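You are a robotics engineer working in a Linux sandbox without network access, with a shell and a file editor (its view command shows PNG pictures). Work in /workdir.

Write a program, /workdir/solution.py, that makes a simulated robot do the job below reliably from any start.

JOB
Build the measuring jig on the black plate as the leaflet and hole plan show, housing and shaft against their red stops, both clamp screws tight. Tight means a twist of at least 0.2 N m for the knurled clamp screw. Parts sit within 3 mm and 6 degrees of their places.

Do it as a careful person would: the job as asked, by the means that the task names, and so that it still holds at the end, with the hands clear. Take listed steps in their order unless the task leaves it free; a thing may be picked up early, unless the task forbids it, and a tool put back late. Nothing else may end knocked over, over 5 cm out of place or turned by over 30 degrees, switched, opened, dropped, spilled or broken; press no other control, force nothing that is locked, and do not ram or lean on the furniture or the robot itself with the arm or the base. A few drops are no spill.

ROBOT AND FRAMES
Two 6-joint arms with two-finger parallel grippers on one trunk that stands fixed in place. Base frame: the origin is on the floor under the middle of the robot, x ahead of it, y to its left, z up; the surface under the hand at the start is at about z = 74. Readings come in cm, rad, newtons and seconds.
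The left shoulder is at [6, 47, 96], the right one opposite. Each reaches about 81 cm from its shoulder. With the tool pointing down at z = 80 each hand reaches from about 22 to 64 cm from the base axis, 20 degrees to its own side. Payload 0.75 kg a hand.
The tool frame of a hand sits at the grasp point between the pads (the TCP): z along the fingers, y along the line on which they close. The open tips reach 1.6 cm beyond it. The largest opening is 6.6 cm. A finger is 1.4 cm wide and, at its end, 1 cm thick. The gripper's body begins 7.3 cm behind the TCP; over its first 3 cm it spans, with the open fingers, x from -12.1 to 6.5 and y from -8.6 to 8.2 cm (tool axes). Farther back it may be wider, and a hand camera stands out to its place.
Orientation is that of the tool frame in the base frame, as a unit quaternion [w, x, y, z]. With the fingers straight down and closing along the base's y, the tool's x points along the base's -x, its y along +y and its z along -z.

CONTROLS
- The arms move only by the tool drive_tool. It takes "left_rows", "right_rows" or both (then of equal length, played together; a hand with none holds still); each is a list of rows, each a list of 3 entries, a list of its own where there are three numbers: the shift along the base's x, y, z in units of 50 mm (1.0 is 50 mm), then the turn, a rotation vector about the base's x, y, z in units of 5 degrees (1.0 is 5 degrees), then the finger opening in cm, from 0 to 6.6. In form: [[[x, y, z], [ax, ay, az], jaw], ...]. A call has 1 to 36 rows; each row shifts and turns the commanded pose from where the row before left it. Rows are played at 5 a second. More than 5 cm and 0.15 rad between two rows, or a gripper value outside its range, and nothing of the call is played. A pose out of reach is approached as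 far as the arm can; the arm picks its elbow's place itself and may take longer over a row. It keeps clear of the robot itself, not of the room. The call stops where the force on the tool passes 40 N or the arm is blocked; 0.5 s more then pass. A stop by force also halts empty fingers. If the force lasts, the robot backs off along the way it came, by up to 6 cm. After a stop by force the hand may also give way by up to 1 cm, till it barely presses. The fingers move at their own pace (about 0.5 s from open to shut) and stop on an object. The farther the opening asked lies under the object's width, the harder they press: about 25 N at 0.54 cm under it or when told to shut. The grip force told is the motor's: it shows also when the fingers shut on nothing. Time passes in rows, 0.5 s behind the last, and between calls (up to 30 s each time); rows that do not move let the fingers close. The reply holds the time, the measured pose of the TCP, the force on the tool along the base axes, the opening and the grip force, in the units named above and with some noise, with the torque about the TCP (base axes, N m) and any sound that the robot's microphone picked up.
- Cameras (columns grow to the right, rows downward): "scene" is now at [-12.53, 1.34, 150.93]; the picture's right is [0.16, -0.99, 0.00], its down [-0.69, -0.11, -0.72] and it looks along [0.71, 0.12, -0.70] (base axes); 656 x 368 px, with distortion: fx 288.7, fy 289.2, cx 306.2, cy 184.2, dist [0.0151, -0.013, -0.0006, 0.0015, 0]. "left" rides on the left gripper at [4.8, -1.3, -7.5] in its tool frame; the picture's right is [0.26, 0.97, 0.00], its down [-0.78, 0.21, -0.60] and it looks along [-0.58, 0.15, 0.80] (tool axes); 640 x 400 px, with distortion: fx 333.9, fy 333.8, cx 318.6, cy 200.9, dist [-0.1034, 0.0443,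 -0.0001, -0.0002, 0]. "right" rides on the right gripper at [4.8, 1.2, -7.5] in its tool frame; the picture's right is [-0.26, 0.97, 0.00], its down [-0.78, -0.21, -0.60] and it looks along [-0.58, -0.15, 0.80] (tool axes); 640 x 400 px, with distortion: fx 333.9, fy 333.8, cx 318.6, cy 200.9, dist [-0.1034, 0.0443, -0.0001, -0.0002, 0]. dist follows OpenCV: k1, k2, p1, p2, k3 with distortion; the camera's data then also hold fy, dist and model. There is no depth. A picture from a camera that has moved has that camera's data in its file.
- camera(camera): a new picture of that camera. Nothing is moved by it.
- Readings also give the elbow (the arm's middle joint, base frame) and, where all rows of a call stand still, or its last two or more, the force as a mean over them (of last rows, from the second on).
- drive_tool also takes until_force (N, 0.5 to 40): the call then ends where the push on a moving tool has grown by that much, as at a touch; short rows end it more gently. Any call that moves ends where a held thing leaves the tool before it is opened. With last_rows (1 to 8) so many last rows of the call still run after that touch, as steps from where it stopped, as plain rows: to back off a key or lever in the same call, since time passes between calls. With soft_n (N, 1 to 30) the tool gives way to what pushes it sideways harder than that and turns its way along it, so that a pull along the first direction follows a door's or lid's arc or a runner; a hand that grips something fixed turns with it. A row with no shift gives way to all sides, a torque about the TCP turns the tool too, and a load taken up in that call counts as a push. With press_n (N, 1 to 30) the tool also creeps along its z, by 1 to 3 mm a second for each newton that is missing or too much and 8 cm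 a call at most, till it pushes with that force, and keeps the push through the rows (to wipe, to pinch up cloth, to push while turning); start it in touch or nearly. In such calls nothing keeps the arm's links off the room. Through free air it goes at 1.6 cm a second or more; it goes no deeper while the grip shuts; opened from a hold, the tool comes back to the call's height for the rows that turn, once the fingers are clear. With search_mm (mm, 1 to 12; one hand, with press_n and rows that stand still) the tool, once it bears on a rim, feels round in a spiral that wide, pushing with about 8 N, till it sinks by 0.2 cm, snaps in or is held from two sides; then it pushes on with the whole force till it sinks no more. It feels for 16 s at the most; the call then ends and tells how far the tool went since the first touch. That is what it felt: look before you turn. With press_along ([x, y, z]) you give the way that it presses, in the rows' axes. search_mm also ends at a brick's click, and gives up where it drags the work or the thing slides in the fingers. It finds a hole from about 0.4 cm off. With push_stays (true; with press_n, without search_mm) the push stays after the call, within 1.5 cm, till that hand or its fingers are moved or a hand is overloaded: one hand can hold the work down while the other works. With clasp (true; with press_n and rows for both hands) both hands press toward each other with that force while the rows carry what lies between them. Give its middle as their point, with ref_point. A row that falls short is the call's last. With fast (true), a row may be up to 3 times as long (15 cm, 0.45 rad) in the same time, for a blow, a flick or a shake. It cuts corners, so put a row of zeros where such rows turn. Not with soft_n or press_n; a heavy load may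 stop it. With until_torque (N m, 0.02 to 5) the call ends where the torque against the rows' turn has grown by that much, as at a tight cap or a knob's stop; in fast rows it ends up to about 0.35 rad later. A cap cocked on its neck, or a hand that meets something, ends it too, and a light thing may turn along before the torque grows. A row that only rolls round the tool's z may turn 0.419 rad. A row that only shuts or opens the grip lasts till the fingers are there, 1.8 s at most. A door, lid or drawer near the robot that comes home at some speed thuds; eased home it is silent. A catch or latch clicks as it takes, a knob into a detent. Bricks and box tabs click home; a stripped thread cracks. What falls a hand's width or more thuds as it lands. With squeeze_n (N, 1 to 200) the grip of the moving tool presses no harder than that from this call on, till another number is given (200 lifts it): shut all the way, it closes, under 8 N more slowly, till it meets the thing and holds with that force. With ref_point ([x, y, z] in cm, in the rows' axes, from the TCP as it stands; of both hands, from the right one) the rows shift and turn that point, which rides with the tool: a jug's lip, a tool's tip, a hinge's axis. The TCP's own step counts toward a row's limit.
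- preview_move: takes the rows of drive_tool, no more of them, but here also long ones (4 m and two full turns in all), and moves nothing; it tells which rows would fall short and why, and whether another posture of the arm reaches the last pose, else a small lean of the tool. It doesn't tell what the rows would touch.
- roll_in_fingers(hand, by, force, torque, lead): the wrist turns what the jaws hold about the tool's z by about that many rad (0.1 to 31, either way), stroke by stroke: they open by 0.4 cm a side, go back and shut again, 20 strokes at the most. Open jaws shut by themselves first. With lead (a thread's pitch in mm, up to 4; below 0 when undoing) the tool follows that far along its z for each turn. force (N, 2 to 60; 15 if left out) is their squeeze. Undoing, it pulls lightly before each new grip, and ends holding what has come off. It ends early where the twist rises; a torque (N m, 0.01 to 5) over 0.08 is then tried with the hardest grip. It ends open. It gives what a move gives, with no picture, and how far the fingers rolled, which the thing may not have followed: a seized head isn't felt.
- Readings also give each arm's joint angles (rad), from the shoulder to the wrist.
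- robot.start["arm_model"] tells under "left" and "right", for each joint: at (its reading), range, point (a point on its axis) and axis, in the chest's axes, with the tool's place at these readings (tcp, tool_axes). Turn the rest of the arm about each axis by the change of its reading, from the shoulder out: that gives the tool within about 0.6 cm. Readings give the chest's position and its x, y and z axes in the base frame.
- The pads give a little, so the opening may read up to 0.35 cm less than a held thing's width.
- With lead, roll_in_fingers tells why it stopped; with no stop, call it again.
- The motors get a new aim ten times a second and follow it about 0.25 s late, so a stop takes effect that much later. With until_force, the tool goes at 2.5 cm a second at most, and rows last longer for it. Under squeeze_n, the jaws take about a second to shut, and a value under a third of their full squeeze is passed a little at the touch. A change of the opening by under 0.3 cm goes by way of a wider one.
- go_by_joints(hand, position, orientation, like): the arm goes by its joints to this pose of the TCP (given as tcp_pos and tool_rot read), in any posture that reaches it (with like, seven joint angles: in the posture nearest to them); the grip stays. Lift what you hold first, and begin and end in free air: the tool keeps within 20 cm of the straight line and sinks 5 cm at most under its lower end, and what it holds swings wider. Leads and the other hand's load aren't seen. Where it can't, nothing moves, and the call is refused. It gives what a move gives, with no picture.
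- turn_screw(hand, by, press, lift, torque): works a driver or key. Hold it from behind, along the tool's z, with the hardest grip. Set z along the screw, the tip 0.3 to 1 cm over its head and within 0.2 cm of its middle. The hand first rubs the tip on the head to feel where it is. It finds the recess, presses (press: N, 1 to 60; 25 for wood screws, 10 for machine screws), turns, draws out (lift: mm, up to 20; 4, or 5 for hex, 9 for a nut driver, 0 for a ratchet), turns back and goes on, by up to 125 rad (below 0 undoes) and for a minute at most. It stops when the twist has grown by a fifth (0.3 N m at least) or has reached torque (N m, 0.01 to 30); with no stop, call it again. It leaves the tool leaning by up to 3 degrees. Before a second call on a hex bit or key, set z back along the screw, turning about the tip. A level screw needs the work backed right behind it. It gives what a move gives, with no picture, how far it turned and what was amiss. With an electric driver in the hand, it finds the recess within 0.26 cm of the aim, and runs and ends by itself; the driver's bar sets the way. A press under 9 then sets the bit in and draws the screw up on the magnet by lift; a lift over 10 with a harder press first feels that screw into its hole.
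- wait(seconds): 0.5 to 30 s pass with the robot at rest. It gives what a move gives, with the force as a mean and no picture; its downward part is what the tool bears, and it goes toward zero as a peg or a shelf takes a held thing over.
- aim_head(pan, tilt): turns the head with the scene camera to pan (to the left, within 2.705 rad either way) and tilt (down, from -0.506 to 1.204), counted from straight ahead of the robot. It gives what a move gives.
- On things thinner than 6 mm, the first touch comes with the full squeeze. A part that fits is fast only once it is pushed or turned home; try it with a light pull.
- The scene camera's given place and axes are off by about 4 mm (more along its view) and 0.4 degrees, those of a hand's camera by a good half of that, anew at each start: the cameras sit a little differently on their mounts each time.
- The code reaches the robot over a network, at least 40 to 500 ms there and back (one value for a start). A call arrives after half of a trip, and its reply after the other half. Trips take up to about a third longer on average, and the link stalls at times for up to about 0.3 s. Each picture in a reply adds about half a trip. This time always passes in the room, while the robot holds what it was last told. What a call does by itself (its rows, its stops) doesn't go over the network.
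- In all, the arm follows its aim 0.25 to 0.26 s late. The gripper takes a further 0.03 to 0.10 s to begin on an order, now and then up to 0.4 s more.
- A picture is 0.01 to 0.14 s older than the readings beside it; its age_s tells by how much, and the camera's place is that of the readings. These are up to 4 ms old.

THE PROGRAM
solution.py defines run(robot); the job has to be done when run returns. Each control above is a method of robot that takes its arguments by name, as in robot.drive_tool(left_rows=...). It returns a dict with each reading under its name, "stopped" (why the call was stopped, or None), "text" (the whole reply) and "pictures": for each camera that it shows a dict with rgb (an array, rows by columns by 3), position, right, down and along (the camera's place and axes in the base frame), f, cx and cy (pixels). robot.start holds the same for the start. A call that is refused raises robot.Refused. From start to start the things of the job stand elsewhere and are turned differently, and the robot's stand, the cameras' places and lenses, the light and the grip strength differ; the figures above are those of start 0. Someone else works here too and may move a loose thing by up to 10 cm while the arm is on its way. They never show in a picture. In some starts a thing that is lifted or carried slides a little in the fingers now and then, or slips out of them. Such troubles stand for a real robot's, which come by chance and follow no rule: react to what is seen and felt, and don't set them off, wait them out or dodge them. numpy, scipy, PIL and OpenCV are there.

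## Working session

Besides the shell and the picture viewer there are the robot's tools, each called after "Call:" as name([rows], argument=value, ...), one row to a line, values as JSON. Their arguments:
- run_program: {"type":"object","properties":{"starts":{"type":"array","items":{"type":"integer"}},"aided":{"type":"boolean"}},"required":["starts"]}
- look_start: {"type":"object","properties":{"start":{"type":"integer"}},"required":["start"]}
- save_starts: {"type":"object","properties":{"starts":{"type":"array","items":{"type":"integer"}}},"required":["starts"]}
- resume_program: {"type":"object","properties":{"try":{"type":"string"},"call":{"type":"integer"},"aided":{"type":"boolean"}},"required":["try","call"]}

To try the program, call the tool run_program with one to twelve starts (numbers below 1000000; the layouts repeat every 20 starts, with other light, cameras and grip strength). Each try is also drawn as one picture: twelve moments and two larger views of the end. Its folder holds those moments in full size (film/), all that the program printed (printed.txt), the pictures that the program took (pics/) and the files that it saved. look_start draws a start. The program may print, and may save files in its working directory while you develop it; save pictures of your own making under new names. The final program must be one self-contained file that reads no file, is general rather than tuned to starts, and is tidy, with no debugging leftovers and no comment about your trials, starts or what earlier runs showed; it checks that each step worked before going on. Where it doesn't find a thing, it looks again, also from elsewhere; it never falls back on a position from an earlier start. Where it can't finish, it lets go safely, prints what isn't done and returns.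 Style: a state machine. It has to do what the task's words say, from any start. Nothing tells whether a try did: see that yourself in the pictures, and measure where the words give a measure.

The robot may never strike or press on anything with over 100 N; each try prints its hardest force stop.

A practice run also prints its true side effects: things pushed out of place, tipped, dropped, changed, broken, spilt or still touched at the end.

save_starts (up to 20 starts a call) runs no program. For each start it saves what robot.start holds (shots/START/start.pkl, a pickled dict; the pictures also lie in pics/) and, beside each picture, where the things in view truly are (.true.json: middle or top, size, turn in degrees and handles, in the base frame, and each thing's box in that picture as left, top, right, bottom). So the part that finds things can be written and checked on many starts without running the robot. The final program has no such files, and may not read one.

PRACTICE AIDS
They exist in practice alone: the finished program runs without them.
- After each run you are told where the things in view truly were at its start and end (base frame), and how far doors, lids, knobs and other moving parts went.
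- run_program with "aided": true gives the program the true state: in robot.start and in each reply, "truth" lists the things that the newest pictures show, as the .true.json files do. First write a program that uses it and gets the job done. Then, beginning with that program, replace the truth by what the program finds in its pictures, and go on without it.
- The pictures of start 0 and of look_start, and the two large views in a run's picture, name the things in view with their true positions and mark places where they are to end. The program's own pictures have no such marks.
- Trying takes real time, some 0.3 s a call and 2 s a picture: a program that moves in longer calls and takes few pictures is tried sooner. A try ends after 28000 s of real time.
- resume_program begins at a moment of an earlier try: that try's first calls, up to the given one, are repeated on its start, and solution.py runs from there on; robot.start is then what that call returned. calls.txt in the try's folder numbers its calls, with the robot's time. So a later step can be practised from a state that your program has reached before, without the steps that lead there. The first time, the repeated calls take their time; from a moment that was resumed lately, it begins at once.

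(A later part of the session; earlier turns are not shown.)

```bash
cd /workdir; ls; wc -l src/*.py
```

```text
C5.pkl
C6.pkl
a.py
a.sh
a.txt
a16.txt
a17.txt
a6.txt
b.txt
build.sh
calib.py
dv.py
e1.py
fake.py
final.py
final_v1.py
fx.py
kin.py
lay.py
lg.sh
lint.py
map.py
old
old5.py
pics
pl0.py
pl1.py
q.py
runs
sb.sh
shots
show.py
sight.pkl
sk.py
smoke.py
solution.py
src
src_ctx10
src_ctx11
src_ctx12
src_ctx13
src_ctx4
src_ctx5
src_ctx8
src_ctx9
src_v1
st.sh
start0
sub.py
t.py
t2.py
t3.py
t4.py
t42.py
t54.py
things0.pkl
things1.pkl
things10.pkl
things11.pkl
things12.pkl
things16.pkl
things17.pkl
things18.pkl
things2.pkl
things3.pkl
things6.pkl
things7.pkl
things8.pkl
tp.py
tq.py
ts.py
tune.py
tune2.py
tw.py
tw.sh
tx.py
ul.py
v
v.png
    17 src/dev_log.py
   170 src/s10_geometry.py
   178 src/s15_shapes.py
   249 src/s20_arm.py
   183 src/s30_view.py
   132 src/s35_fit.py
   114 src/s40_scene.py
   154 src/s42_kinds.py
   262 src/s45_find.py
   312 src/s50_cell.py
   387 src/s55_plan.py
   404 src/s60_work.py
   226 src/s70_job.py
    13 src/x10.py
    19 src/x12.py
    33 src/x6.py
    21 src/x7.py
    28 src/x78.py
     6 src/x8.py
    15 src/x9.py
    55 src/x_common.py
   102 src/xh.py
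     1 src/xs.py
    56 src/xt.py
  3137 total
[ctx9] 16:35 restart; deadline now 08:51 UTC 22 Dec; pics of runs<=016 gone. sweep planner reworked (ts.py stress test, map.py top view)
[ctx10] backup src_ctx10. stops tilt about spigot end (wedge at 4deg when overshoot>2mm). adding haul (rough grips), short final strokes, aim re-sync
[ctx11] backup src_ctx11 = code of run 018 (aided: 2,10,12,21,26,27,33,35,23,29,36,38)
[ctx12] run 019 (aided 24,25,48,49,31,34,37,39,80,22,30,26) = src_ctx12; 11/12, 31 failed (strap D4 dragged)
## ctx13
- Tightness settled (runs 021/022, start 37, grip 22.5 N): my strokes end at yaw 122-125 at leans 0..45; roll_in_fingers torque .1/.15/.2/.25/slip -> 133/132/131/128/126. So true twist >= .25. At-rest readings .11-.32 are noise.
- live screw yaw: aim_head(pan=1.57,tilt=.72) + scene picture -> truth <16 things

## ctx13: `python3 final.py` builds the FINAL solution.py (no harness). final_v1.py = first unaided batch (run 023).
```

```bash
cd /workdir; cat src/s50_cell.py
```

```text
# ---------------------------------------------------------------------------------------------
# The robot among the things: safe ways and good places to look from
# ---------------------------------------------------------------------------------------------

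TABLE_HEIGHT = 74.0
SKY, STRETCHED = 9.0, 0.75
PARKED = np.array([0.0, -0.15, 2.1, 0.0, 1.19, 0.0])


def headings():
    """Orientations of the tool to look with, for an arm that reaches out along x."""
    angles = np.vstack([grid([0], [0], np.arange(0, 360, 40)),
                        grid([0, -50, 50, -100, 100], [22, 42], np.arange(0, 360, 40))]) * DEG
    return turn(Z, angles[:, 0]) @ turn(Y, -angles[:, 1]) @ FINGERS_DOWN @ turn(Z, angles[:, 2] + angles[:, 0])


HEADINGS = headings()


def within_limits(joints, margin=0.0):
    return ((joints >= JOINT_LOW + margin) & (joints <= JOINT_HIGH - margin)).all(-1)


def joint_path(arm, stations):
    """Readings from one station to the next, a row apart; slower toward the end."""
    path = []
    for start, end in zip(stations[:-1], stations[1:]):
        probe = arm.tool(np.linspace(start, end, 6))
        steps = gap(probe[:-1], probe[1:])
        count = max(length(steps[:, :3]).sum() / 3.8, length(steps[:, 3:]).sum() / 0.125, np.abs(end - start).max() / 0.15)
        path += list(np.linspace(start, end, int(count) + 2)[1:])
    before = path[-2] if len(path) > 1 else stations[0]
    return np.array(path[:-1] + [0.3 * before + 0.7 * path[-1], path[-1]])


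class Cell:
    """Only one arm is out at a time; the other is parked over its own side of the table."""

    def __init__(self, robot):
        self.robot = robot
        self.arms = [Arm(robot, side) for side in ('left', 'right')]
        for arm in self.arms:
            arm.base = shift(z=TABLE - TABLE_HEIGHT)
        self.calibration, self.working = None, None
        self.sheets, self.things, self.views = [], [], []
        self.mat, self.seen_mat, self.lost = None, PLATE.corners[:, :2], None
        self.failures = []

    @contextlib.contextmanager
    def trying(self, tool):
        """A setback in this block leaves the pose of the tool among the failures."""
        self.failures.append(tool)
        yield
        self.failures.pop()

    def regret(self, tools):
        """A cost for poses of the tool like those in which steps have failed."""
        counts = np.zeros(len(tools), int)
        for failed in self.failures:
            counts += np.abs((tools - failed) * [5, 5, 5, 1]).max((1, 2)) < 1
        return np.array([0, 4, 12, np.inf])[np.minimum(counts, 3)]

    def bodies(self, but=None):
        return bodies_of(thing for thing in self.things if thing is not but)

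    def walls(self, arm):
        """What stands higher than the work."""
        base = self.arms[0].base
        bodies = [(SHEET, pose) for pose in self.sheets] + [(DECK, base)]
        bodies += [(TURRET, base @ one.shoulder) for one in self.arms]
        return bodies + [(PARKED_ARM, base @ one.shoulder) for one in self.arms if one is not arm]

    def outline(self, arm):
        """Points of the hand and of what it holds, and the room that they need."""
        points, needs = hand_points(arm.opening)
        if arm.held is None:
            return points, needs
        skin = apply(arm.grip, arm.held.shape.skin[::3])
        return np.vstack([points, skin]), np.r_[needs, np.full(len(skin), 0.1)]

    def lowest(self, arm, tool):
        """Height of the lowest point of the hand and of what it holds."""
        return apply(tool, self.outline(arm)[0])[..., Z].min(-1)

    def way_up(self, arm, tool, height):
        """Readings from this pose till the hand is that high: straight up, or else from the shoulder."""
        missing = max(height - self.lowest(arm, tool), 0)
        lifts = np.linspace(0, missing, int(missing / 1.5) + 2)[1:]
        path = arm.joints_for(shift(z=lifts) @ tool)
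        if within_limits(path, -0.05).all():
            return path
        return arm.joints_for(tool) - np.outer(lifts / 40, np.arange(6) == UPPER_JOINT)

    def rise(self, arm):
        """Lift the hand above the work."""
        if self.lowest(arm, arm.tool()) < SKY - 1:
            arm.insist(arm.follow(self.way_up(arm, arm.tool(), SKY), learn=False) or not arm.reply['stopped'])

    def travel(self, arm, goal):
        """Go to these readings through the free air above the work. With the elbow stretched, the
        friction in the joints can read as a great force; the way is then taken up again."""
        if self.working not in (None, arm):
            self.park(self.working)
        self.working = arm
        for _ in range(4):
            self.rise(arm)
            arm.find_aim()
            arrived = arm.follow(self.free_way(arm, goal))
            if arrived or arm.joints[ELBOW] > STRETCHED or not arm.held:
                break
        arm.insist(arrived)

    def free_way(self, arm, goal):
        points, needs = self.outline(arm)
        ends = np.array([arm.joints, goal])
        raised, folded = ends - [0, 0.17, 0, 0, 0, 0], ends.copy()
        folded[:, 1:3] = PARKED[1:3] - [0.1, 0.2]
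        ways = []
        for vias in ([], raised[:1], raised[1:], raised, folded[:1], folded[1:], folded):
            path = joint_path(arm, [ends[0], *vias, goal])
            room = clearance(arm.tool(np.vstack([ends[0], path])), points, needs + 1.5, self.walls(arm), SKY - 2.5)
            ways.append((min(room.min() - min(room[0], room[-1], 0) + 0.4, 0), -len(ways), path))
            if ways[-1][0] == 0:
                break
        shortfall, _, path = max(ways, key=lambda way: way[:2])
        if shortfall < -1.2:
            raise Setback('no free way for the %s arm' % arm.side)
        return path

    def park(self, arm):
        self.working = arm
        arm.trim = np.zeros(6)
        self.travel(arm, PARKED)
        self.working = None

    def draw_back(self):
        """From the start poses: fold each arm toward its own shoulder first, then swing it out."""
        for arm in self.arms:
            arm.find_aim()
            arm.follow(joint_path(arm, [arm.joints, np.r_[arm.joints[0], PARKED[1:]] - [0, 0.05, 0.1, 0, 0, 0]]), learn=False)
        for arm in self.arms:
            self.park(arm)

    def head_view(self, base):
        picture = self.robot.camera(camera='scene')['pictures']['scene']
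        return View(picture, base @ camera_pose(picture))

    def find_work(self):
        """Find the plate, the sheets and the mat with the head camera, make the plate the world, and
        calibrate both arms on it."""
        for pan, tilt in ((0, 0.8), (0.3, 0.72), (-0.3, 0.72), (0, 0.6), (0, 0.95)):
            self.robot.aim_head(pan=pan, tilt=tilt)
            view = self.head_view(np.eye(4))
            plate = find_plate(view, TABLE_HEIGHT)
            sheets = [] if plate is None else find_sheets(view, plate)
            if len(sheets) == 2:
                break
        else:
            raise Setback('the plate and its sheets do not show')
        self.calibration, self.views = Calibration(self.arms, inverse(plate)), []
        for arm in self.arms:
            self.sheets = [arm.base @ sheet for sheet in sheets]
            self.calibrate(arm)
        view.pose = arm.base @ view.pose
        self.sheets, self.mat = [arm.base @ sheet for sheet in sheets], mat_outline(bare_mat([view]), self.seen_mat)

    def viewpoints(self, arm, targets, distance, margin=0.0):
        """Readings from which the hand's camera looks down at one of the targets from about that far."""
        away = targets - place(arm.foot(arm.base, arm.errors))
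        tools = (turn(Z, np.arctan2(away[:, Y], away[:, X]))[:, None] @ HEADINGS).reshape(-1, 4, 4)
        cameras = tools @ arm.lens()
        along = cameras[:, :3, Z]
        tools[:, :3, 3] = np.repeat(targets, len(HEADINGS), 0) - distance * along - place(cameras)
        points, needs = (values[::4] for values in hand_points(FULL_OPENING))
        lowest = tools[:, Z, 3] + (tools[:, Z, :3] @ points.T).min(1)
        tools[:, :3, 3] += along * (np.maximum(SKY + margin - lowest, 0) / np.minimum(along[:, Z], -0.1))[:, None]
        joints = arm.joints_for(tools)
        good = within_limits(joints, 0.1) & (along[:, Z] < -0.55)
        good[good] = clearance(tools[good], points, needs + 2 + margin, self.walls(arm), -np.inf) > 0
        return joints[good]

    def sights(self, arm, tools, spots, opening=FULL_OPENING):
        """For each pose of the tool and each spot: how well the spot shows, and the direction to it."""
        local = apply(inverse(tools), spots)
        camera = Camera(self.robot.start['pictures'][arm.side], arm.lens())
        seen = camera.inside(camera.pixels(local), 25)
        seen[seen] = ~hidden(finger_bodies(np.eye(4), opening), place(camera.pose), local[seen], 0.3)
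        sight = spots - place(tools @ camera.pose)[:, None]
        return seen * np.minimum((22 / length(sight)) ** 2, 1.5) * ramp(-unit(sight)[..., Z], 0.35, 0.65), unit(sight)

    def look_from(self, arm, joints):
        self.travel(arm, joints)
        arm.set_jaw(FULL_OPENING, 1 if arm.opening > FULL_OPENING - 0.3 else 4)
        return HandView(arm)

    def sight_plate(self, view):
        """Add the view to the calibration if it shows the plate's rings."""
        settled = self.calibration.count(view.arm) >= 3
        guess = view.pose if settled else guess_from_lattice(view)
        found = None if guess is None else pose_from_rings(view, guess, PLAIN_HOLES, (1.0, 0.05), 8)
        if found is not None:
            self.calibration.add(view.arm, *found[:2])
            for one in self.views + [view]:
                one.update()

    def calibrate(self, arm, wanted=5):
        """Look at the plate from postures that differ as much as they can."""
        taken = []
        while self.calibration.count(arm) < wanted:
            if len(taken) == 3 * wanted:
                raise Setback('the %s camera does not find the holes of the plate' % arm.side)
            rough = self.calibration.count(arm) < 2
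            joints = self.viewpoints(arm, grid([-2, 2], [-4, 0, 4], [0]), 25 if rough else 20, 6 if rough else 1)
            quality = self.sights(arm, arm.tool(joints), PLAIN_HOLES)[0].sum(1)
            merit = np.minimum(quality / quality.max(), 1.0 if rough else 0.65) * 6 - 0.25 * length(joints - arm.joints)
            if taken:
                merit += np.minimum(length((joints[:, None] - taken) * [2, 2, 2, 1.5, 1.5, 0.7]).min(1), 2.0)
            taken.append(joints[merit.argmax()])
            view = self.look_from(arm, taken[-1])
            self.sight_plate(view)
            self.views.append(view)

    def plan_views(self, spots, count, interest=1.0, seen=1.0, arms=None, distance=27.0):
        """The (arm, readings) that add most to what the views so far, where `seen`, show of these spots."""
        spaced = np.unique((spots / 10).round(), axis=0, return_index=True)[1]
        targets = spots[spaced] if len(spots) > 20 else spots.mean(0)[None]
        targets = targets + RANDOM.normal(size=targets.shape) * [1, 1, 0]
        choices = [(arm, self.viewpoints(arm, targets, distance)) for arm in arms or self.arms]
        choices = [(arm, joints[::len(joints) // 500 + 1]) for arm, joints in choices if len(joints)]
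        if not choices:
            raise Setback('there is no place to look from')
        weights, ways = map(np.concatenate, zip(*[self.sights(arm, arm.tool(joints), spots) for arm, joints in choices]))
        choices = [(arm, one) for arm, joints in choices for one in joints]
        ease = np.array([(1.0 if self.working in (None, arm) else 0.8) / (1 + 0.03 * np.abs(one[3:] - PARKED[3:]).sum())
                         for arm, one in choices])
        known = np.tile(0.08 * np.eye(3), (len(spots), 1, 1))

        def learn(weight, way):
            known[:] += weight[:, None, None] * (np.eye(3) - way[:, :, None] * way[:, None, :])

        for view in self.views:
            weight, way = self.sights(view.arm, view.tool[None], spots)
            learn(weight[0] * seen, way[0])
        chosen = []
        for _ in range(count):
            doubt = np.linalg.inv(known)
            along_sight = np.einsum('csi,sij,csj->cs', ways, doubt, ways, optimize=True)
            gains = np.log1p(weights * (np.trace(doubt, 0, 1, 2) - along_sight))
            best = ((gains * interest).sum(1) * ease).argmax()
            learn(weights[best], ways[best])
            chosen.append(choices[best])
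        return sorted(chosen, key=lambda choice: (choice[0] is not self.working, choice[0].side, abs(choice[1][0])))

    def open_mat(self, step):
        """Points over the mat, a little beyond its seen edges, that lie before the sheets and in reach."""
        spots = grid(np.arange(-40, 50, step), np.arange(-80, 80, step), [TABLE + 1])
        good = within(self.mat, spots, -1)
        good &= np.min([length(spots - place(arm.base @ arm.shoulder)) for arm in self.arms], 0) < 78
        for sheet in self.sheets:
            local = apply(inverse(sheet), spots)
            good &= (local[:, X] < -1) | ((np.abs(local[:, Y]) > 22) & (local[:, X] < 4))
        return spots[good]

    def glance(self, spots):
        """How much each spot calls for a closer look, judged by the head camera."""
        if self.working:
            self.park(self.working)
        view = self.head_view(self.arms[0].base)
        clues = Clues(view, self.mat, self.walls(None), 1.0)
        for shape, pose in self.bodies():
            clues.explain(shape, pose, 'grey')
        around = (spots[:, None] + grid(*[np.linspace(-2, 2, 9)] * 2, [0])).reshape(-1, 3)
        weight, bare = clues.weigh(around, 'mat')[0], seen_as(view, table_cover(view))(around)
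        clear = weight * (hidden(self.bodies(), place(view.pose), around, 1.0) == 0) > 0
        strange = ((bare < 0.5) * clear).reshape(len(spots), -1).sum(1)
        return 0.02 + 0.25 * (1 - clear.reshape(len(spots), -1).mean(1)) + np.interp(strange, [0, 4, 50, 81], [0, 1, 1, 0.3])

    def forget(self, thing):
        """The thing has to be found anew; most likely it is near where it was."""
        self.things.remove(thing)
        self.lost = thing

    def lacking(self, kinds):
        return [kind for kind in kinds if sum(thing.kind is kind for thing in self.things) < kind.count]

    def search(self, kinds, near=None, rounds=6):
        """Look until all things of these kinds are known: first around a place, if one is given, then
        everywhere, and again from other sides where something shows that isn't recognised."""
        doubts = []
        for attempt in range(rounds):
            spots, centre, reach = self.open_mat(3.5), np.zeros(2), np.array([45.0, 75.0])
            if near is not None and attempt < 2:
                spots, centre, reach = spots[length(spots[:, :2] - near[:2]) < 13], near[:2], 18.0
                interest, count = 1 / (1 + (length(spots[:, :2] - centre) / 7) ** 2), 2
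            else:
                interest, count = self.glance(spots), 3 if self.things else 10
            doubtful = np.any([length(spots[:, :2] - doubt) < 3 for doubt in doubts[:3]] + [np.zeros(len(spots), bool)], 0)
            plan = self.plan_views(spots, count, interest + 2 * doubtful, 1 - 0.8 * doubtful, distance=24 if doubts else 27)
            self.views += [self.look_from(arm, joints) for arm, joints in plan]
            if not self.things:
                bare = bare_mat(self.views)
                self.sheets = [settle_sheet(sheet, bare) for sheet in self.sheets]
            self.seen_mat = mat_outline(bare_mat(self.views), self.seen_mat)
            clues = [Clues(view, self.seen_mat, self.walls(view.arm)) for view in self.views]
            found, doubts = find_things(clues, self.things, centre, reach)
            self.things += found
            LOG('search', attempt, len(self.views), [kind.name for kind in self.lacking(kinds)], np.array(doubts[:4]).round().tolist())
            if not self.lacking(kinds):
                return
        raise Setback('not found: ' + ', '.join(kind.name for kind in self.lacking(kinds)))
```

```bash
cd /workdir; cat src/s55_plan.py
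```

```text
# ---------------------------------------------------------------------------------------------
# Planning: which arm takes a thing how, and where it is set down on the way if need be
# ---------------------------------------------------------------------------------------------

STEEPEST_LEAN, STEEPEST_JAWS = 62 * DEG, 35 * DEG
STOPOVER_COST, UNCHECKED_COST, HIDDEN_TIP_COST = 5.0, 1.0, 10.0
ARC_STEP = 7.5 * DEG
MOST_RESCUES = 10
JOINT_ROOM = np.array([0.07, 0.015, 0.07, 0.07, 0.07, 0.07])

Move = collections.namedtuple('Move', 'cost thing arm tool hold width seat stance rough', defaults=[False])
Sweep = collections.namedtuple('Sweep', 'cost thing arm start end after')


def backed_off(tools, distance):
    """Poses on the way in and out: midway between straight up and back along the fingers."""
    return moved(tools, distance * unit(UP - tools[..., :3, Z]))


def wrists(arm, tools):
    """Where the wrist is for these poses, counted from the shoulder."""
    return place(tools) - HAND * tools[:, :3, Z] - place(arm.foot(arm.base, arm.errors))


def strain(arm, tools):
    """How awkward these poses are for the arm; infinite where it cannot take them, back off and rise from them."""
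    costs, wrist = np.full(len(tools), np.inf), wrists(arm, tools)
    index = np.nonzero((length(wrist) < 59.5) & (length(wrist + 9.5 * UP) < 59.9) & (length(wrist[:, :2]) > 14)
                       & (-tools[:, Z, Z] > np.cos(STEEPEST_LEAN)) & (np.abs(tools[:, Z, Y]) < np.sin(STEEPEST_JAWS)))[0]
    joints, backed = arm.joints_for(np.array([tools[index], backed_off(tools[index], 5)]))
    _, _, bend, roll, pitch, spin = joints.T
    usable = within_limits(joints, JOINT_ROOM) & within_limits(backed) & (np.abs(backed - joints).max(1) < 1)
    costs[index] = np.where(usable, 0, np.inf) + (
        (np.arccos(np.clip(-tools[index, Z, Z], -1, 1)) / 0.7) ** 2 + 8 * tools[index, Z, Y] ** 2 + 0.3 * roll ** 2
        + 1.5 * ramp(-bend, -0.85, -0.4) + ramp(-pitch, -0.65, -0.3) + ramp(pitch, 1.85, 2.05) + ramp(np.abs(spin), 2.6, 2.9))
    return costs


def distance_to(bodies, points):
    distances = [shape.distance(apply(inverse(pose), points)) for shape, pose in bodies]
    return np.min(distances + [np.full(len(points), np.inf)], 0)


class Planner:
    """Plans for one thing among the others, which are those of the cell unless they are given."""

    def __init__(self, cell, thing, others=None):
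        self.cell, self.thing, self.kind = cell, thing, thing.kind
        self.others = [other for other in (cell.things if others is None else others) if other is not thing]
        self.obstacles = bodies_of(self.others) + cell.walls(None)[:-2]
        self.loose = [(other.shape, other.pose) for other in self.others if other.seat is None and other.kind.loose]
        self.open_holes = PLAIN_HOLES[heights(bodies_of(self.others), PLAIN_HOLES[:, :2]) < 0.1]

    def around(self, pose, reach):
        return [body for body in self.obstacles if distance_to([body], place(pose)[None])[0] < reach]

    def room(self, pose, tools, openings):
        """How much room the hand has at these poses, and on its ways in and out, with the thing in that pose."""
        around, room = self.around(pose, 28), np.full(len(tools), 0.4)
        for opening in np.unique(openings):
            points, needs = hand_points(opening)
            for way, itself in [(tools, 0), (backed_off(tools, 1.5), 1), (backed_off(tools, 3.2), 1),
                                (backed_off(tools, 5), 1), (moved(tools, 2 * UP), 0), (moved(tools, 4.5 * UP), 0)]:
                index = np.nonzero((openings == opening) & (room > 0))[0]
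                if len(index):
                    room[index] = np.minimum(room[index], clearance(
                        way[index], points, needs, around + [(self.kind.shape, pose)] * itself, enough=0.4))
        return room

    def jaw_room(self, tool, width):
        """By how much the fingers can open from a thing of this width and still keep well clear of the others."""
        rooms = JAW_ROOM * np.array([2.2, 1.6])
        clear = self.room(self.thing.pose, np.array([tool, tool]), np.minimum(width + rooms, FULL_OPENING)) >= 0.4
        return rooms[clear].max(initial=JAW_ROOM)

    def crowding(self, pose, tools, openings):
        room = self.room(pose, tools, openings)
        return np.where(room > 0, 1.5 * (1 - room / 0.4) ** 2, np.inf) + self.cell.regret(tools)

    def blindness(self, arm, pose, tools):
        """A cost for seeing few of the plate's rings from just above these poses."""
        if not len(tools) or length(PLAIN_HOLES[:, :2] - place(pose)[:2]).min() > 3:
            return 0.0
        rings = self.cell.sights(arm, moved(tools, 3 * UP), self.open_holes, 2.0)[0].sum(1)
        return (2.4 if self.kind is SCREWS else 1.2) * np.exp(-rings / 4)

    def tools(self, pose, holds):
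        """The tool's poses for each hold and each of the thing's stances in this pose."""
        return self.kind.levelled(pose) @ self.kind.stances @ holds[:, None]

    def costs(self, pose, exact=True, holds=None, widths=None):
        """For each arm and hold: the least cost of having the thing in this pose, and the tool's pose then."""
        holds, widths = (self.kind.holds, self.kind.widths) if holds is None else (holds, widths)
        tools = self.tools(pose, holds)
        flat = tools.reshape(-1, 4, 4)
        costs = np.array([strain(arm, flat) for arm in self.cell.arms])
        if exact:
            index = np.nonzero(np.isfinite(costs).any(0))[0]
            costs[:, index] += self.crowding(pose, flat[index], np.repeat(widths + JAW_ROOM, tools.shape[1])[index])
            for arm, own in zip(self.cell.arms, costs):
                own[np.isfinite(own)] += self.blindness(arm, pose, flat[np.isfinite(own)])
        else:
            costs += UNCHECKED_COST
        costs = costs.reshape((-1,) + tools.shape[:2]) + self.kind.stance_costs
        return costs.min(2), tools[np.arange(len(holds)), costs.argmin(2)]

    def stance(self, arm, hold, width, seat):
        """The pose in which this arm can best put the thing into the seat with this hold, or None."""
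        costs, tools = self.costs(seat.pose, True, hold[None], np.array([width]))
        own = self.cell.arms.index(arm)
        return tools[own, 0] @ inverse(hold) if np.isfinite(costs[own, 0]) else None

    def grasp_cost(self, pose):
        """About the least cost of taking the thing from this pose."""
        kind = self.kind
        for some in np.split(np.argsort((self.costs(pose, False)[0] + kind.hold_costs).min(0)), [6, 30]):
            costs = self.costs(pose, True, kind.holds[some], kind.widths[some])[0] + kind.hold_costs[some]
            cost = costs.min(initial=np.inf)
            if np.isfinite(cost):
                break
        return cost

    def seat_costs(self, seat, exact):
        blocked = exact and distance_to(self.loose, apply(seat.pose, self.kind.shape.skin)).min() < 0.5
        costs = self.costs(seat.pose, exact)[0] + (np.inf if blocked else 0.0)
        if self.kind is SCREWS and seat.depth:
            eyes = place(self.kind.holds @ self.cell.arms[0].lens()) - place(seat.tip)
            costs += HIDDEN_TIP_COST * (length(eyes[:, :2]) < 0.28 * eyes[:, Z])
        return costs

    def buried(self):
        """Whether another thing lies on this one."""
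        itself = [(self.kind.shape, self.thing.pose)]
        return any(distance_to(itself, apply(shift(z=-0.4) @ other.pose, other.shape.skin)).min() < -0.15
                   for other in self.others if other.kind.loose and other.middle()[Z] > self.thing.middle()[Z] + 0.2)

    def free_spots(self, count, arms):
        """Places on the mat with room for the thing: some that are near all these arms, some near it."""
        spots = self.cell.open_mat(1.0)
        spots = spots[within(self.cell.seen_mat, spots, 5.5) & ((spots[:, X] < 0) | (np.abs(spots[:, Y]) > 30))]
        room = np.minimum(distance_to(self.obstacles, spots), self.kind.shape.radius + 4)
        spots, room = spots[room > 4.5], room[room > 4.5]
        reaches = np.array([length(spots - place(arm.base @ arm.shoulder)) for arm in arms])
        handy = length(spots - self.thing.middle()) + 2 * np.abs(reaches.min(0) - 46)
        prices = np.array([np.abs(reaches.max(0) - 40), handy]) - 1.5 * room
        chosen = []
        for k in range(min(count, len(spots))):
            chosen.append(spots[prices[k % 2].argmin()])
            prices += 100 * (length(spots - chosen[-1]) < 7)
        return np.reshape(chosen, (-1, 3)) * [1, 1, 0] + TABLE * UP

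    def on_mat(self, lies, arms):
        """Seats at free places on the mat, with the thing lying in one of these ways."""
        shape, seats = self.kind.shape, []
        for spot, lie in itertools.product(self.free_spots(6, arms), lies):
            lying = pose_from(lie[:3, :3], np.zeros(3)) @ shift(*-shape.centre)
            yaws = ROUND[::24 if self.kind.round and abs(lie[Z, Z]) == 1 else 2]
            for pose in shift(*spot) @ yaws @ shift(z=-apply(lying, shape.corners)[:, Z].min()) @ lying:
                skin = apply(pose, shape.skin[::4])
                if distance_to(self.obstacles, skin).min() > 1.2 and within(self.cell.seen_mat, skin, 1.0).all():
                    seats.append(Seat(self.kind, pose, 'the mat', shape.centre))
        return seats

    def stopovers(self):
        """Seats in which the thing can wait: in spare holes of the plate, or lying on the mat."""
        kind, seats = self.kind, []
        if kind.spigot and kind is not SCREWS:
            taken = bodies_of(self.others)[1:] + [(seat.kind.shape, seat.pose) for seat in FULL_JIG]
            yaws = [0] if kind.round else range(0, 180, 30)
            seats += [in_hole(kind, name, yaw) for name, hole in HOLES.items() for yaw in yaws
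                      if distance_to(taken, hole + np.arange(0.5, 5)[:, None] * UP).min() > 1.55]
        lies = [lie for lie in kind.lies if lie[Z, Z] < 0.5] if kind.spigot else kind.lies[:1]
        seats += self.on_mat(lies, self.cell.arms)
        return [seat for seat in seats if length(seat.miss(self.thing.pose) * np.repeat([1, 5], 3)) > 1.5]

    def way_out(self, arm, hold, width, seats):
        """The easiest of these seats that the thing can be put in with this hold, and its pose there."""
        own = self.cell.arms.index(arm)
        costs = [self.costs(seat.pose, False, hold[None], np.array([width]))[0][own, 0] for seat in seats]
        for k in np.argsort(costs)[:np.isfinite(costs).sum()]:
            stance = self.stance(arm, hold, width, seats[k])
            if stance is not None:
                return seats[k], stance

    def dump(self, arm):
        """For a held thing that cannot be set down properly: the pose of the tool, low over a free place on
        the mat, from which it has least far to sink and to tip."""
        turns = (ROUND[::2, None] @ HEADINGS).reshape(-1, 4, 4) @ shift(*-PAD)
        turns = moved(turns, (0.3 - self.cell.lowest(arm, turns))[:, None] * UP)
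        poses, ups = turns @ arm.grip, np.vstack([(lie @ self.kind.twins)[:, Z, :3] for lie in self.kind.lies])
        falls = apply(poses, self.kind.shape.corners)[..., Z].min(1) + 2 * length(poses[:, None, Z, :3] - ups).min(1)
        tools = (shift(*self.free_spots(6, [arm]).T)[:, None] @ turns).reshape(-1, 4, 4)
        costs = strain(arm, tools) + self.cell.regret(tools) + 4 * np.resize(falls, len(tools))
        tools = tools[np.argsort(costs)[:min(np.isfinite(costs).sum(), 300)]]
        tools = tools[clearance(tools, *self.cell.outline(arm), self.obstacles, -np.inf) > 0.5]
        if not len(tools):
            raise Setback('there is no room to put the %s down' % self.kind.name)
        return tools[0]

    def first_move(self, goal, direct=True):
        """The first move on the best route to the goal, or None. Unless the route is to be direct, the
        thing will wait at its first stopover, and it does not matter what is in the way of the goal now."""
        kind = self.kind
        start, tools = self.costs(self.thing.pose)
        start = start + kind.hold_costs
        seats, table, exact = [goal], [self.seat_costs(goal, direct)], {0}
        if not np.isfinite(start).any() or not np.isfinite(table[0]).any() or self.buried():
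            return None
        if not direct or (start + table[0]).min() > STOPOVER_COST + 2:
            seats += self.stopovers()
            table += [self.seat_costs(seat, False) for seat in seats[1:]]
        table = np.array(table)
        while len(exact) < 40:
            onward = [np.r_[0, np.full(len(seats) - 1, np.inf)]]
            for _ in range(3):
                carried = (table + onward[-1][:, None, None]).min(0)
                onward.append(np.r_[0, STOPOVER_COST + (table[1:] + kind.hold_costs + carried).min((1, 2), initial=np.inf)])
            totals = start + table + onward.pop()[:, None, None]
            totals[0] += 0 if direct else np.inf
            first, arm, hold = np.unravel_index(totals.argmin(), totals.shape)
            if not np.isfinite(totals.min()):
                return None
            route = [first]
            while route[-1] != 0:
                route.append((table[route[-1]] + kind.hold_costs + table + onward.pop()[:, None, None]).min((1, 2)).argmin())
            if exact.issuperset(route):
                tool, arm, hold, width = tools[arm, hold], self.cell.arms[arm], kind.holds[hold], kind.widths[hold]
                stance = self.stance(arm, hold, width, seats[first])
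                return Move(totals.min(), self.thing, arm, tool, hold, width, seats[first], stance)
            for k in set(route) - exact:
                table[k] = self.seat_costs(seats[k], True)
            exact.update(route)

    def shove(self, seat):
        """For a thing that lies nearly right in the seat: the move that takes it there, or None."""
        if seat.is_near(self.thing.pose):
            kind, (costs, tools) = self.kind, self.costs(self.thing.pose)
            arm, hold = np.unravel_index((costs + kind.hold_costs).argmin(), costs.shape)
            if np.isfinite(costs[arm, hold]):
                tool, arm = tools[arm, hold], self.cell.arms[arm]
                return Move(0.0, self.thing, arm, tool, kind.holds[hold], kind.widths[hold], seat, None)

    def arc(self, longest):
        """The arm and the holds, one after the other, for the best clockwise stroke round a standing screw's head."""
        angles, arcs = -np.arange(0, 2 * np.pi - 0.01, ARC_STEP), []
        holds = [hold for hold, _, _ in grips(0, 1.5, 2.6, 0, [0], STEEP, [0])]
        pose = shift(*HOLES[self.thing.seat.name]) @ shift(z=SCREW_SEATED)
        for arm, hold in itertools.product(self.cell.arms, holds):
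            tools = pose @ turn(Z, angles) @ hold
            costs = strain(arm, tools)
            good = np.isfinite(costs)
            costs[good] += self.crowding(pose, tools[good], np.full(good.sum(), 2.6 + JAW_ROOM))
            joints, whim = arm.joints_for(tools), RANDOM.uniform(0, 1.5 * self.thing.mishaps)
            for first, count in itertools.product(range(len(angles)), range(4, round(longest / ARC_STEP) + 2)):
                index = (first + np.arange(count)) % len(angles)
                if np.abs(np.diff(joints[index], axis=0)).max() < 0.3:
                    arcs.append((costs[index].mean() + 70 / count + whim, arm, turn(Z, angles[index]) @ hold))
        cost, *arc = min(arcs, key=lambda arc: arc[0], default=[np.inf])
        if not np.isfinite(cost):
            raise Setback('no hand can turn the screw at ' + self.thing.seat.name)
        return arc

    def rough_holds(self, arm):
        """The (cost, tool pose, width) of ways in which the fingers would meet the thing on opposite
        sides, square to it or not; the less a small miss would change that, the better."""
        pose, away = self.thing.pose, self.thing.middle() - place(arm.base @ arm.shoulder)
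        heading, lean, spin, short = RANDOM.uniform([-1, 0, -np.pi, -0.3], [1, STEEPEST_LEAN, np.pi, 0.7], (12000, 4)).T
        tools = (shift(*apply(pose, RANDOM.choice(self.kind.filling, len(lean))).T)
                 @ turn(Z, np.arctan2(away[Y], away[X]) + heading) @ turn(Y, -lean) @ FINGERS_DOWN
                 @ turn(Z, spin) @ shift(*-PAD) @ shift(z=-short))
        tools = tools[np.isfinite(strain(arm, tools))][:2500]
        x, y, z = np.moveaxis(apply(inverse(tools) @ pose, self.kind.shape.skin), -1, 0)
        covered = np.minimum(1.8 - z, 0.5 + 0.28 * (1.8 - z) - np.abs(x - PAD[X]))
        sides = np.array([[np.where(covered > depth, side * y, -9).max(1) for side in (-1, 1)]
                          for depth in (-0.25, -0.1, 0.3, 0.55)])
        tools, widths = tools @ shift(y=(sides[1, 1] - sides[1, 0]) / 2), 0.3 * np.round(sides[1].sum(0) / 0.3)
        costs = (strain(arm, tools) + 3 * np.minimum(sides[0] - sides[3], 0.8).sum(0)
                 + 12 * self.kind.mass * length((place(tools @ shift(*PAD)) - self.thing.middle())[:, :2]))
        good = np.isfinite(costs) & ((sides[1] - sides[2]).max(0) < 0.24) & (widths > 1) & (widths + JAW_ROOM < FULL_OPENING)
        costs = costs[good] + self.crowding(pose, tools[good], widths[good] + JAW_ROOM)
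        return [(cost, tool, width) for cost, tool, width in zip(costs, tools[good], widths[good]) if np.isfinite(cost)
                and distance_to([(self.kind.shape, pose)], apply(tool, hand_points(width + JAW_ROOM)[0])).min() > 0]

    def haul(self):
        """A move with a rough hold that sets the thing down on a free part of the mat, or None."""
        holds = [] if self.buried() else [(*one, arm) for arm in self.cell.arms for one in self.rough_holds(arm)]
        LOG('  rough holds', len(holds))
        lies = [lie for lie in self.kind.lies if lie[Z, Z] > -0.5] if self.kind.spigot else self.kind.lies[:1]
        seats = self.on_mat(lies, self.cell.arms)
        for cost, tool, width, arm in sorted(holds, key=first)[:15]:
            hold = inverse(self.thing.pose) @ tool
            found = self.way_out(arm, hold, width, seats)
            if found:
                return Move(cost, self.thing, arm, tool, hold, width, *found, rough=True)

    def pushes(self):
        """Ways to push the thing with a fingertip: where, which way, how far, and its pose then. Where it
        is tall it topples; else it slides with even friction under it, and sticks to the finger."""
        shape, pose, middle = self.kind.shape, self.thing.pose, self.thing.middle()
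        skin = apply(pose, shape.skin) - middle
        axis = np.linalg.svd((skin - skin.mean(0)) * [1, 1, 0], full_matrices=False)[2][0]
        gyration, bottom = np.mean(length(skin[:, :2]) ** 2), skin[:, Z].min()
        for way in turn(Z, np.arange(0, 360, 22.5) * DEG)[:, :3, :3] @ axis:
            side = np.cross(UP, way)
            along, across = skin @ way, skin @ side
            if np.ptp(skin[:, Z]) > 1.5 * np.ptp(along):
                fallen = nudged(shift(*middle - bottom * way), np.r_[0, 0, 0, np.pi / 2 * side]) @ shift(*-middle) @ pose
                fallen = moved(fallen, (middle[Z] + bottom - apply(fallen, shape.corners)[:, Z].min()) * UP)
                if self.fits(fallen, 0.3):
                    yield middle + along.min() * way, way, 2.0, fallen
                continue
            for share in (0.12, 0.3, 0.5, 0.7, 0.88):
                spot, angle = skin[(along + 3 * np.abs(across - across.min() - share * np.ptp(across))).argmin()], 0.0
                probes = middle + spot - 0.3 * way + 0.1 * np.array([0 * way, way, side])
                here, ahead, aside = shape.distance(apply(inverse(pose), probes))
                for distance in np.arange(0.5, 6.6, 0.5) if here - ahead > 0.6 * abs(aside - here) else ():
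                    angle += 0.5 * np.cross(turn(Z, angle)[:3, :3] @ spot, way)[Z] / (gyration + spot[:2] @ spot[:2])
                    after = shift(*(middle + spot + distance * way)) @ turn(Z, angle) @ shift(*-middle - spot) @ pose
                    if abs(angle) > 1.1 or not self.fits(after, -0.1 if distance < 2 else 0.3):
                        break
                    if distance in (2.0, 3.5, 5.0, 6.5):
                        yield middle + spot, way, distance, after

    def fits(self, pose, room):
        """Whether the thing, pushed to this pose, is on the mat and that far from what is around it."""
        skin = apply(moved(pose, 0.5 * UP), self.kind.shape.skin[::3])
        return (distance_to(self.around(pose, 12), skin).min() > room and within(self.cell.mat, skin, 1.0).all()
                and distance_to(self.loose, skin).min() > 4 * room)

    def shortfall(self, pose):
        """By about how many cm the best hold on the thing in this pose lacks reach and room."""
        tools = self.tools(pose, self.kind.holds)
        openings, tools = np.repeat(self.kind.widths + JAW_ROOM, tools.shape[1]), tools.reshape(-1, 4, 4)
        index = np.nonzero((tools[:, Z, Z] < -0.65) & (np.abs(tools[:, Z, Y]) < 0.5))[0]
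        lacks = np.maximum(np.min([length(wrists(arm, tools[index])) for arm in self.cell.arms], 0) - 58, 0)
        some = np.nonzero(lacks < lacks.min(initial=99) + 4)[0]
        some = RANDOM.permutation(some)[:50]
        return (lacks[some] + 2.5 * (0.4 - self.room(pose, tools[index[some]], openings[index[some]]))).min(initial=99)

    def stroke(self, arm, spot, way, distance):
        """The easiest (cost, start, end) of the shut fingers for such a push, made more or less near their ends."""
        points, needs = hand_points(0.0)
        away = spot - place(arm.base @ arm.shoulder)
        heading, lean, spin, beyond = grid([-40, -20, 0, 20, 40], np.arange(0, 62, 5),
                                           [0, 45, -45, 90, -90, 160, -160], [0.4, 1.1, 1.8]).T
        levels = apply(self.thing.pose, self.kind.shape.corners)[:, Z]
        floor = max(levels.min(), TABLE) + 0.25
        tools = (shift(*spot[:2], np.clip(spot[Z], floor + 0.3, (floor + levels.max()) / 2))
                 @ turn(Z, np.arctan2(away[Y], away[X]) + heading * DEG) @ turn(Y, -lean * DEG) @ FINGERS_DOWN
                 @ turn(Z, spin * DEG) @ shift(*-PAD) @ shift(z=beyond - 0.8))
        starts = moved(tools, np.maximum(floor - apply(tools, FINGER_POINTS)[..., Z].min(1), 0)[:, None] * UP)
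        costs = strain(arm, moved(starts, -way)) + strain(arm, moved(starts, distance * way)) + 2 * np.abs(beyond - 1)
        starts, costs = starts[np.isfinite(costs)], costs[np.isfinite(costs)]
        touching, itself = np.arange(len(starts)), [(self.kind.shape, self.thing.pose)]
        while len(touching):
            starts[touching] = moved(starts[touching], -0.3 * way)
            touching = touching[clearance(starts[touching], points[::2], 0.45, itself, -np.inf) < 0]
        for share, lift in ((0, 0), (1, 0), (0.5, 0), (0, 3), (1, 3)):
            tools = moved(starts, share * (distance + 0.6) * way + lift * UP)
            good = np.isfinite(strain(arm, tools)) | (lift > 0)
            good[good] = clearance(tools[good], points, needs, self.around(self.thing.pose, 34)) > 0
            good[good] = clearance(tools[good], points, needs + 0.5, self.loose, -np.inf) > 0
            starts, costs = starts[good], costs[good]
        return min(zip(costs, starts, moved(starts, (distance + 0.6) * way)), key=first, default=None)

    def sweep(self):
        """A push with the fingertips that brings the thing nearer to where it can be taken, or None."""
        sweeps = []
        ranked = [(self.shortfall(after) + 0.1 * distance + RANDOM.uniform(0, 0.4 * self.thing.rescues),
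                   spot, way, distance, after) for spot, way, distance, after in self.pushes()]
        for lack, *push, after in sorted(ranked, key=first):
            for arm in self.cell.arms:
                stroke = self.stroke(arm, *push)
                if stroke:
                    cost = 2 * lack + 0.2 * stroke[0] + 0.5 * min(self.grasp_cost(after), 10)
                    sweeps.append(Sweep(cost, self.thing, arm, *stroke[1:], after))
            if len(sweeps) >= 8:
                break
        return min(sweeps, key=first, default=None)

    def rescue(self):
        """For a thing that cannot be taken properly: a haul or a sweep, or None."""
        if self.thing.rescues < MOST_RESCUES:
            haul = self.haul()
            return haul if haul and haul.cost < 8 and self.thing.mishaps % 3 < 2 else self.sweep() or haul
```

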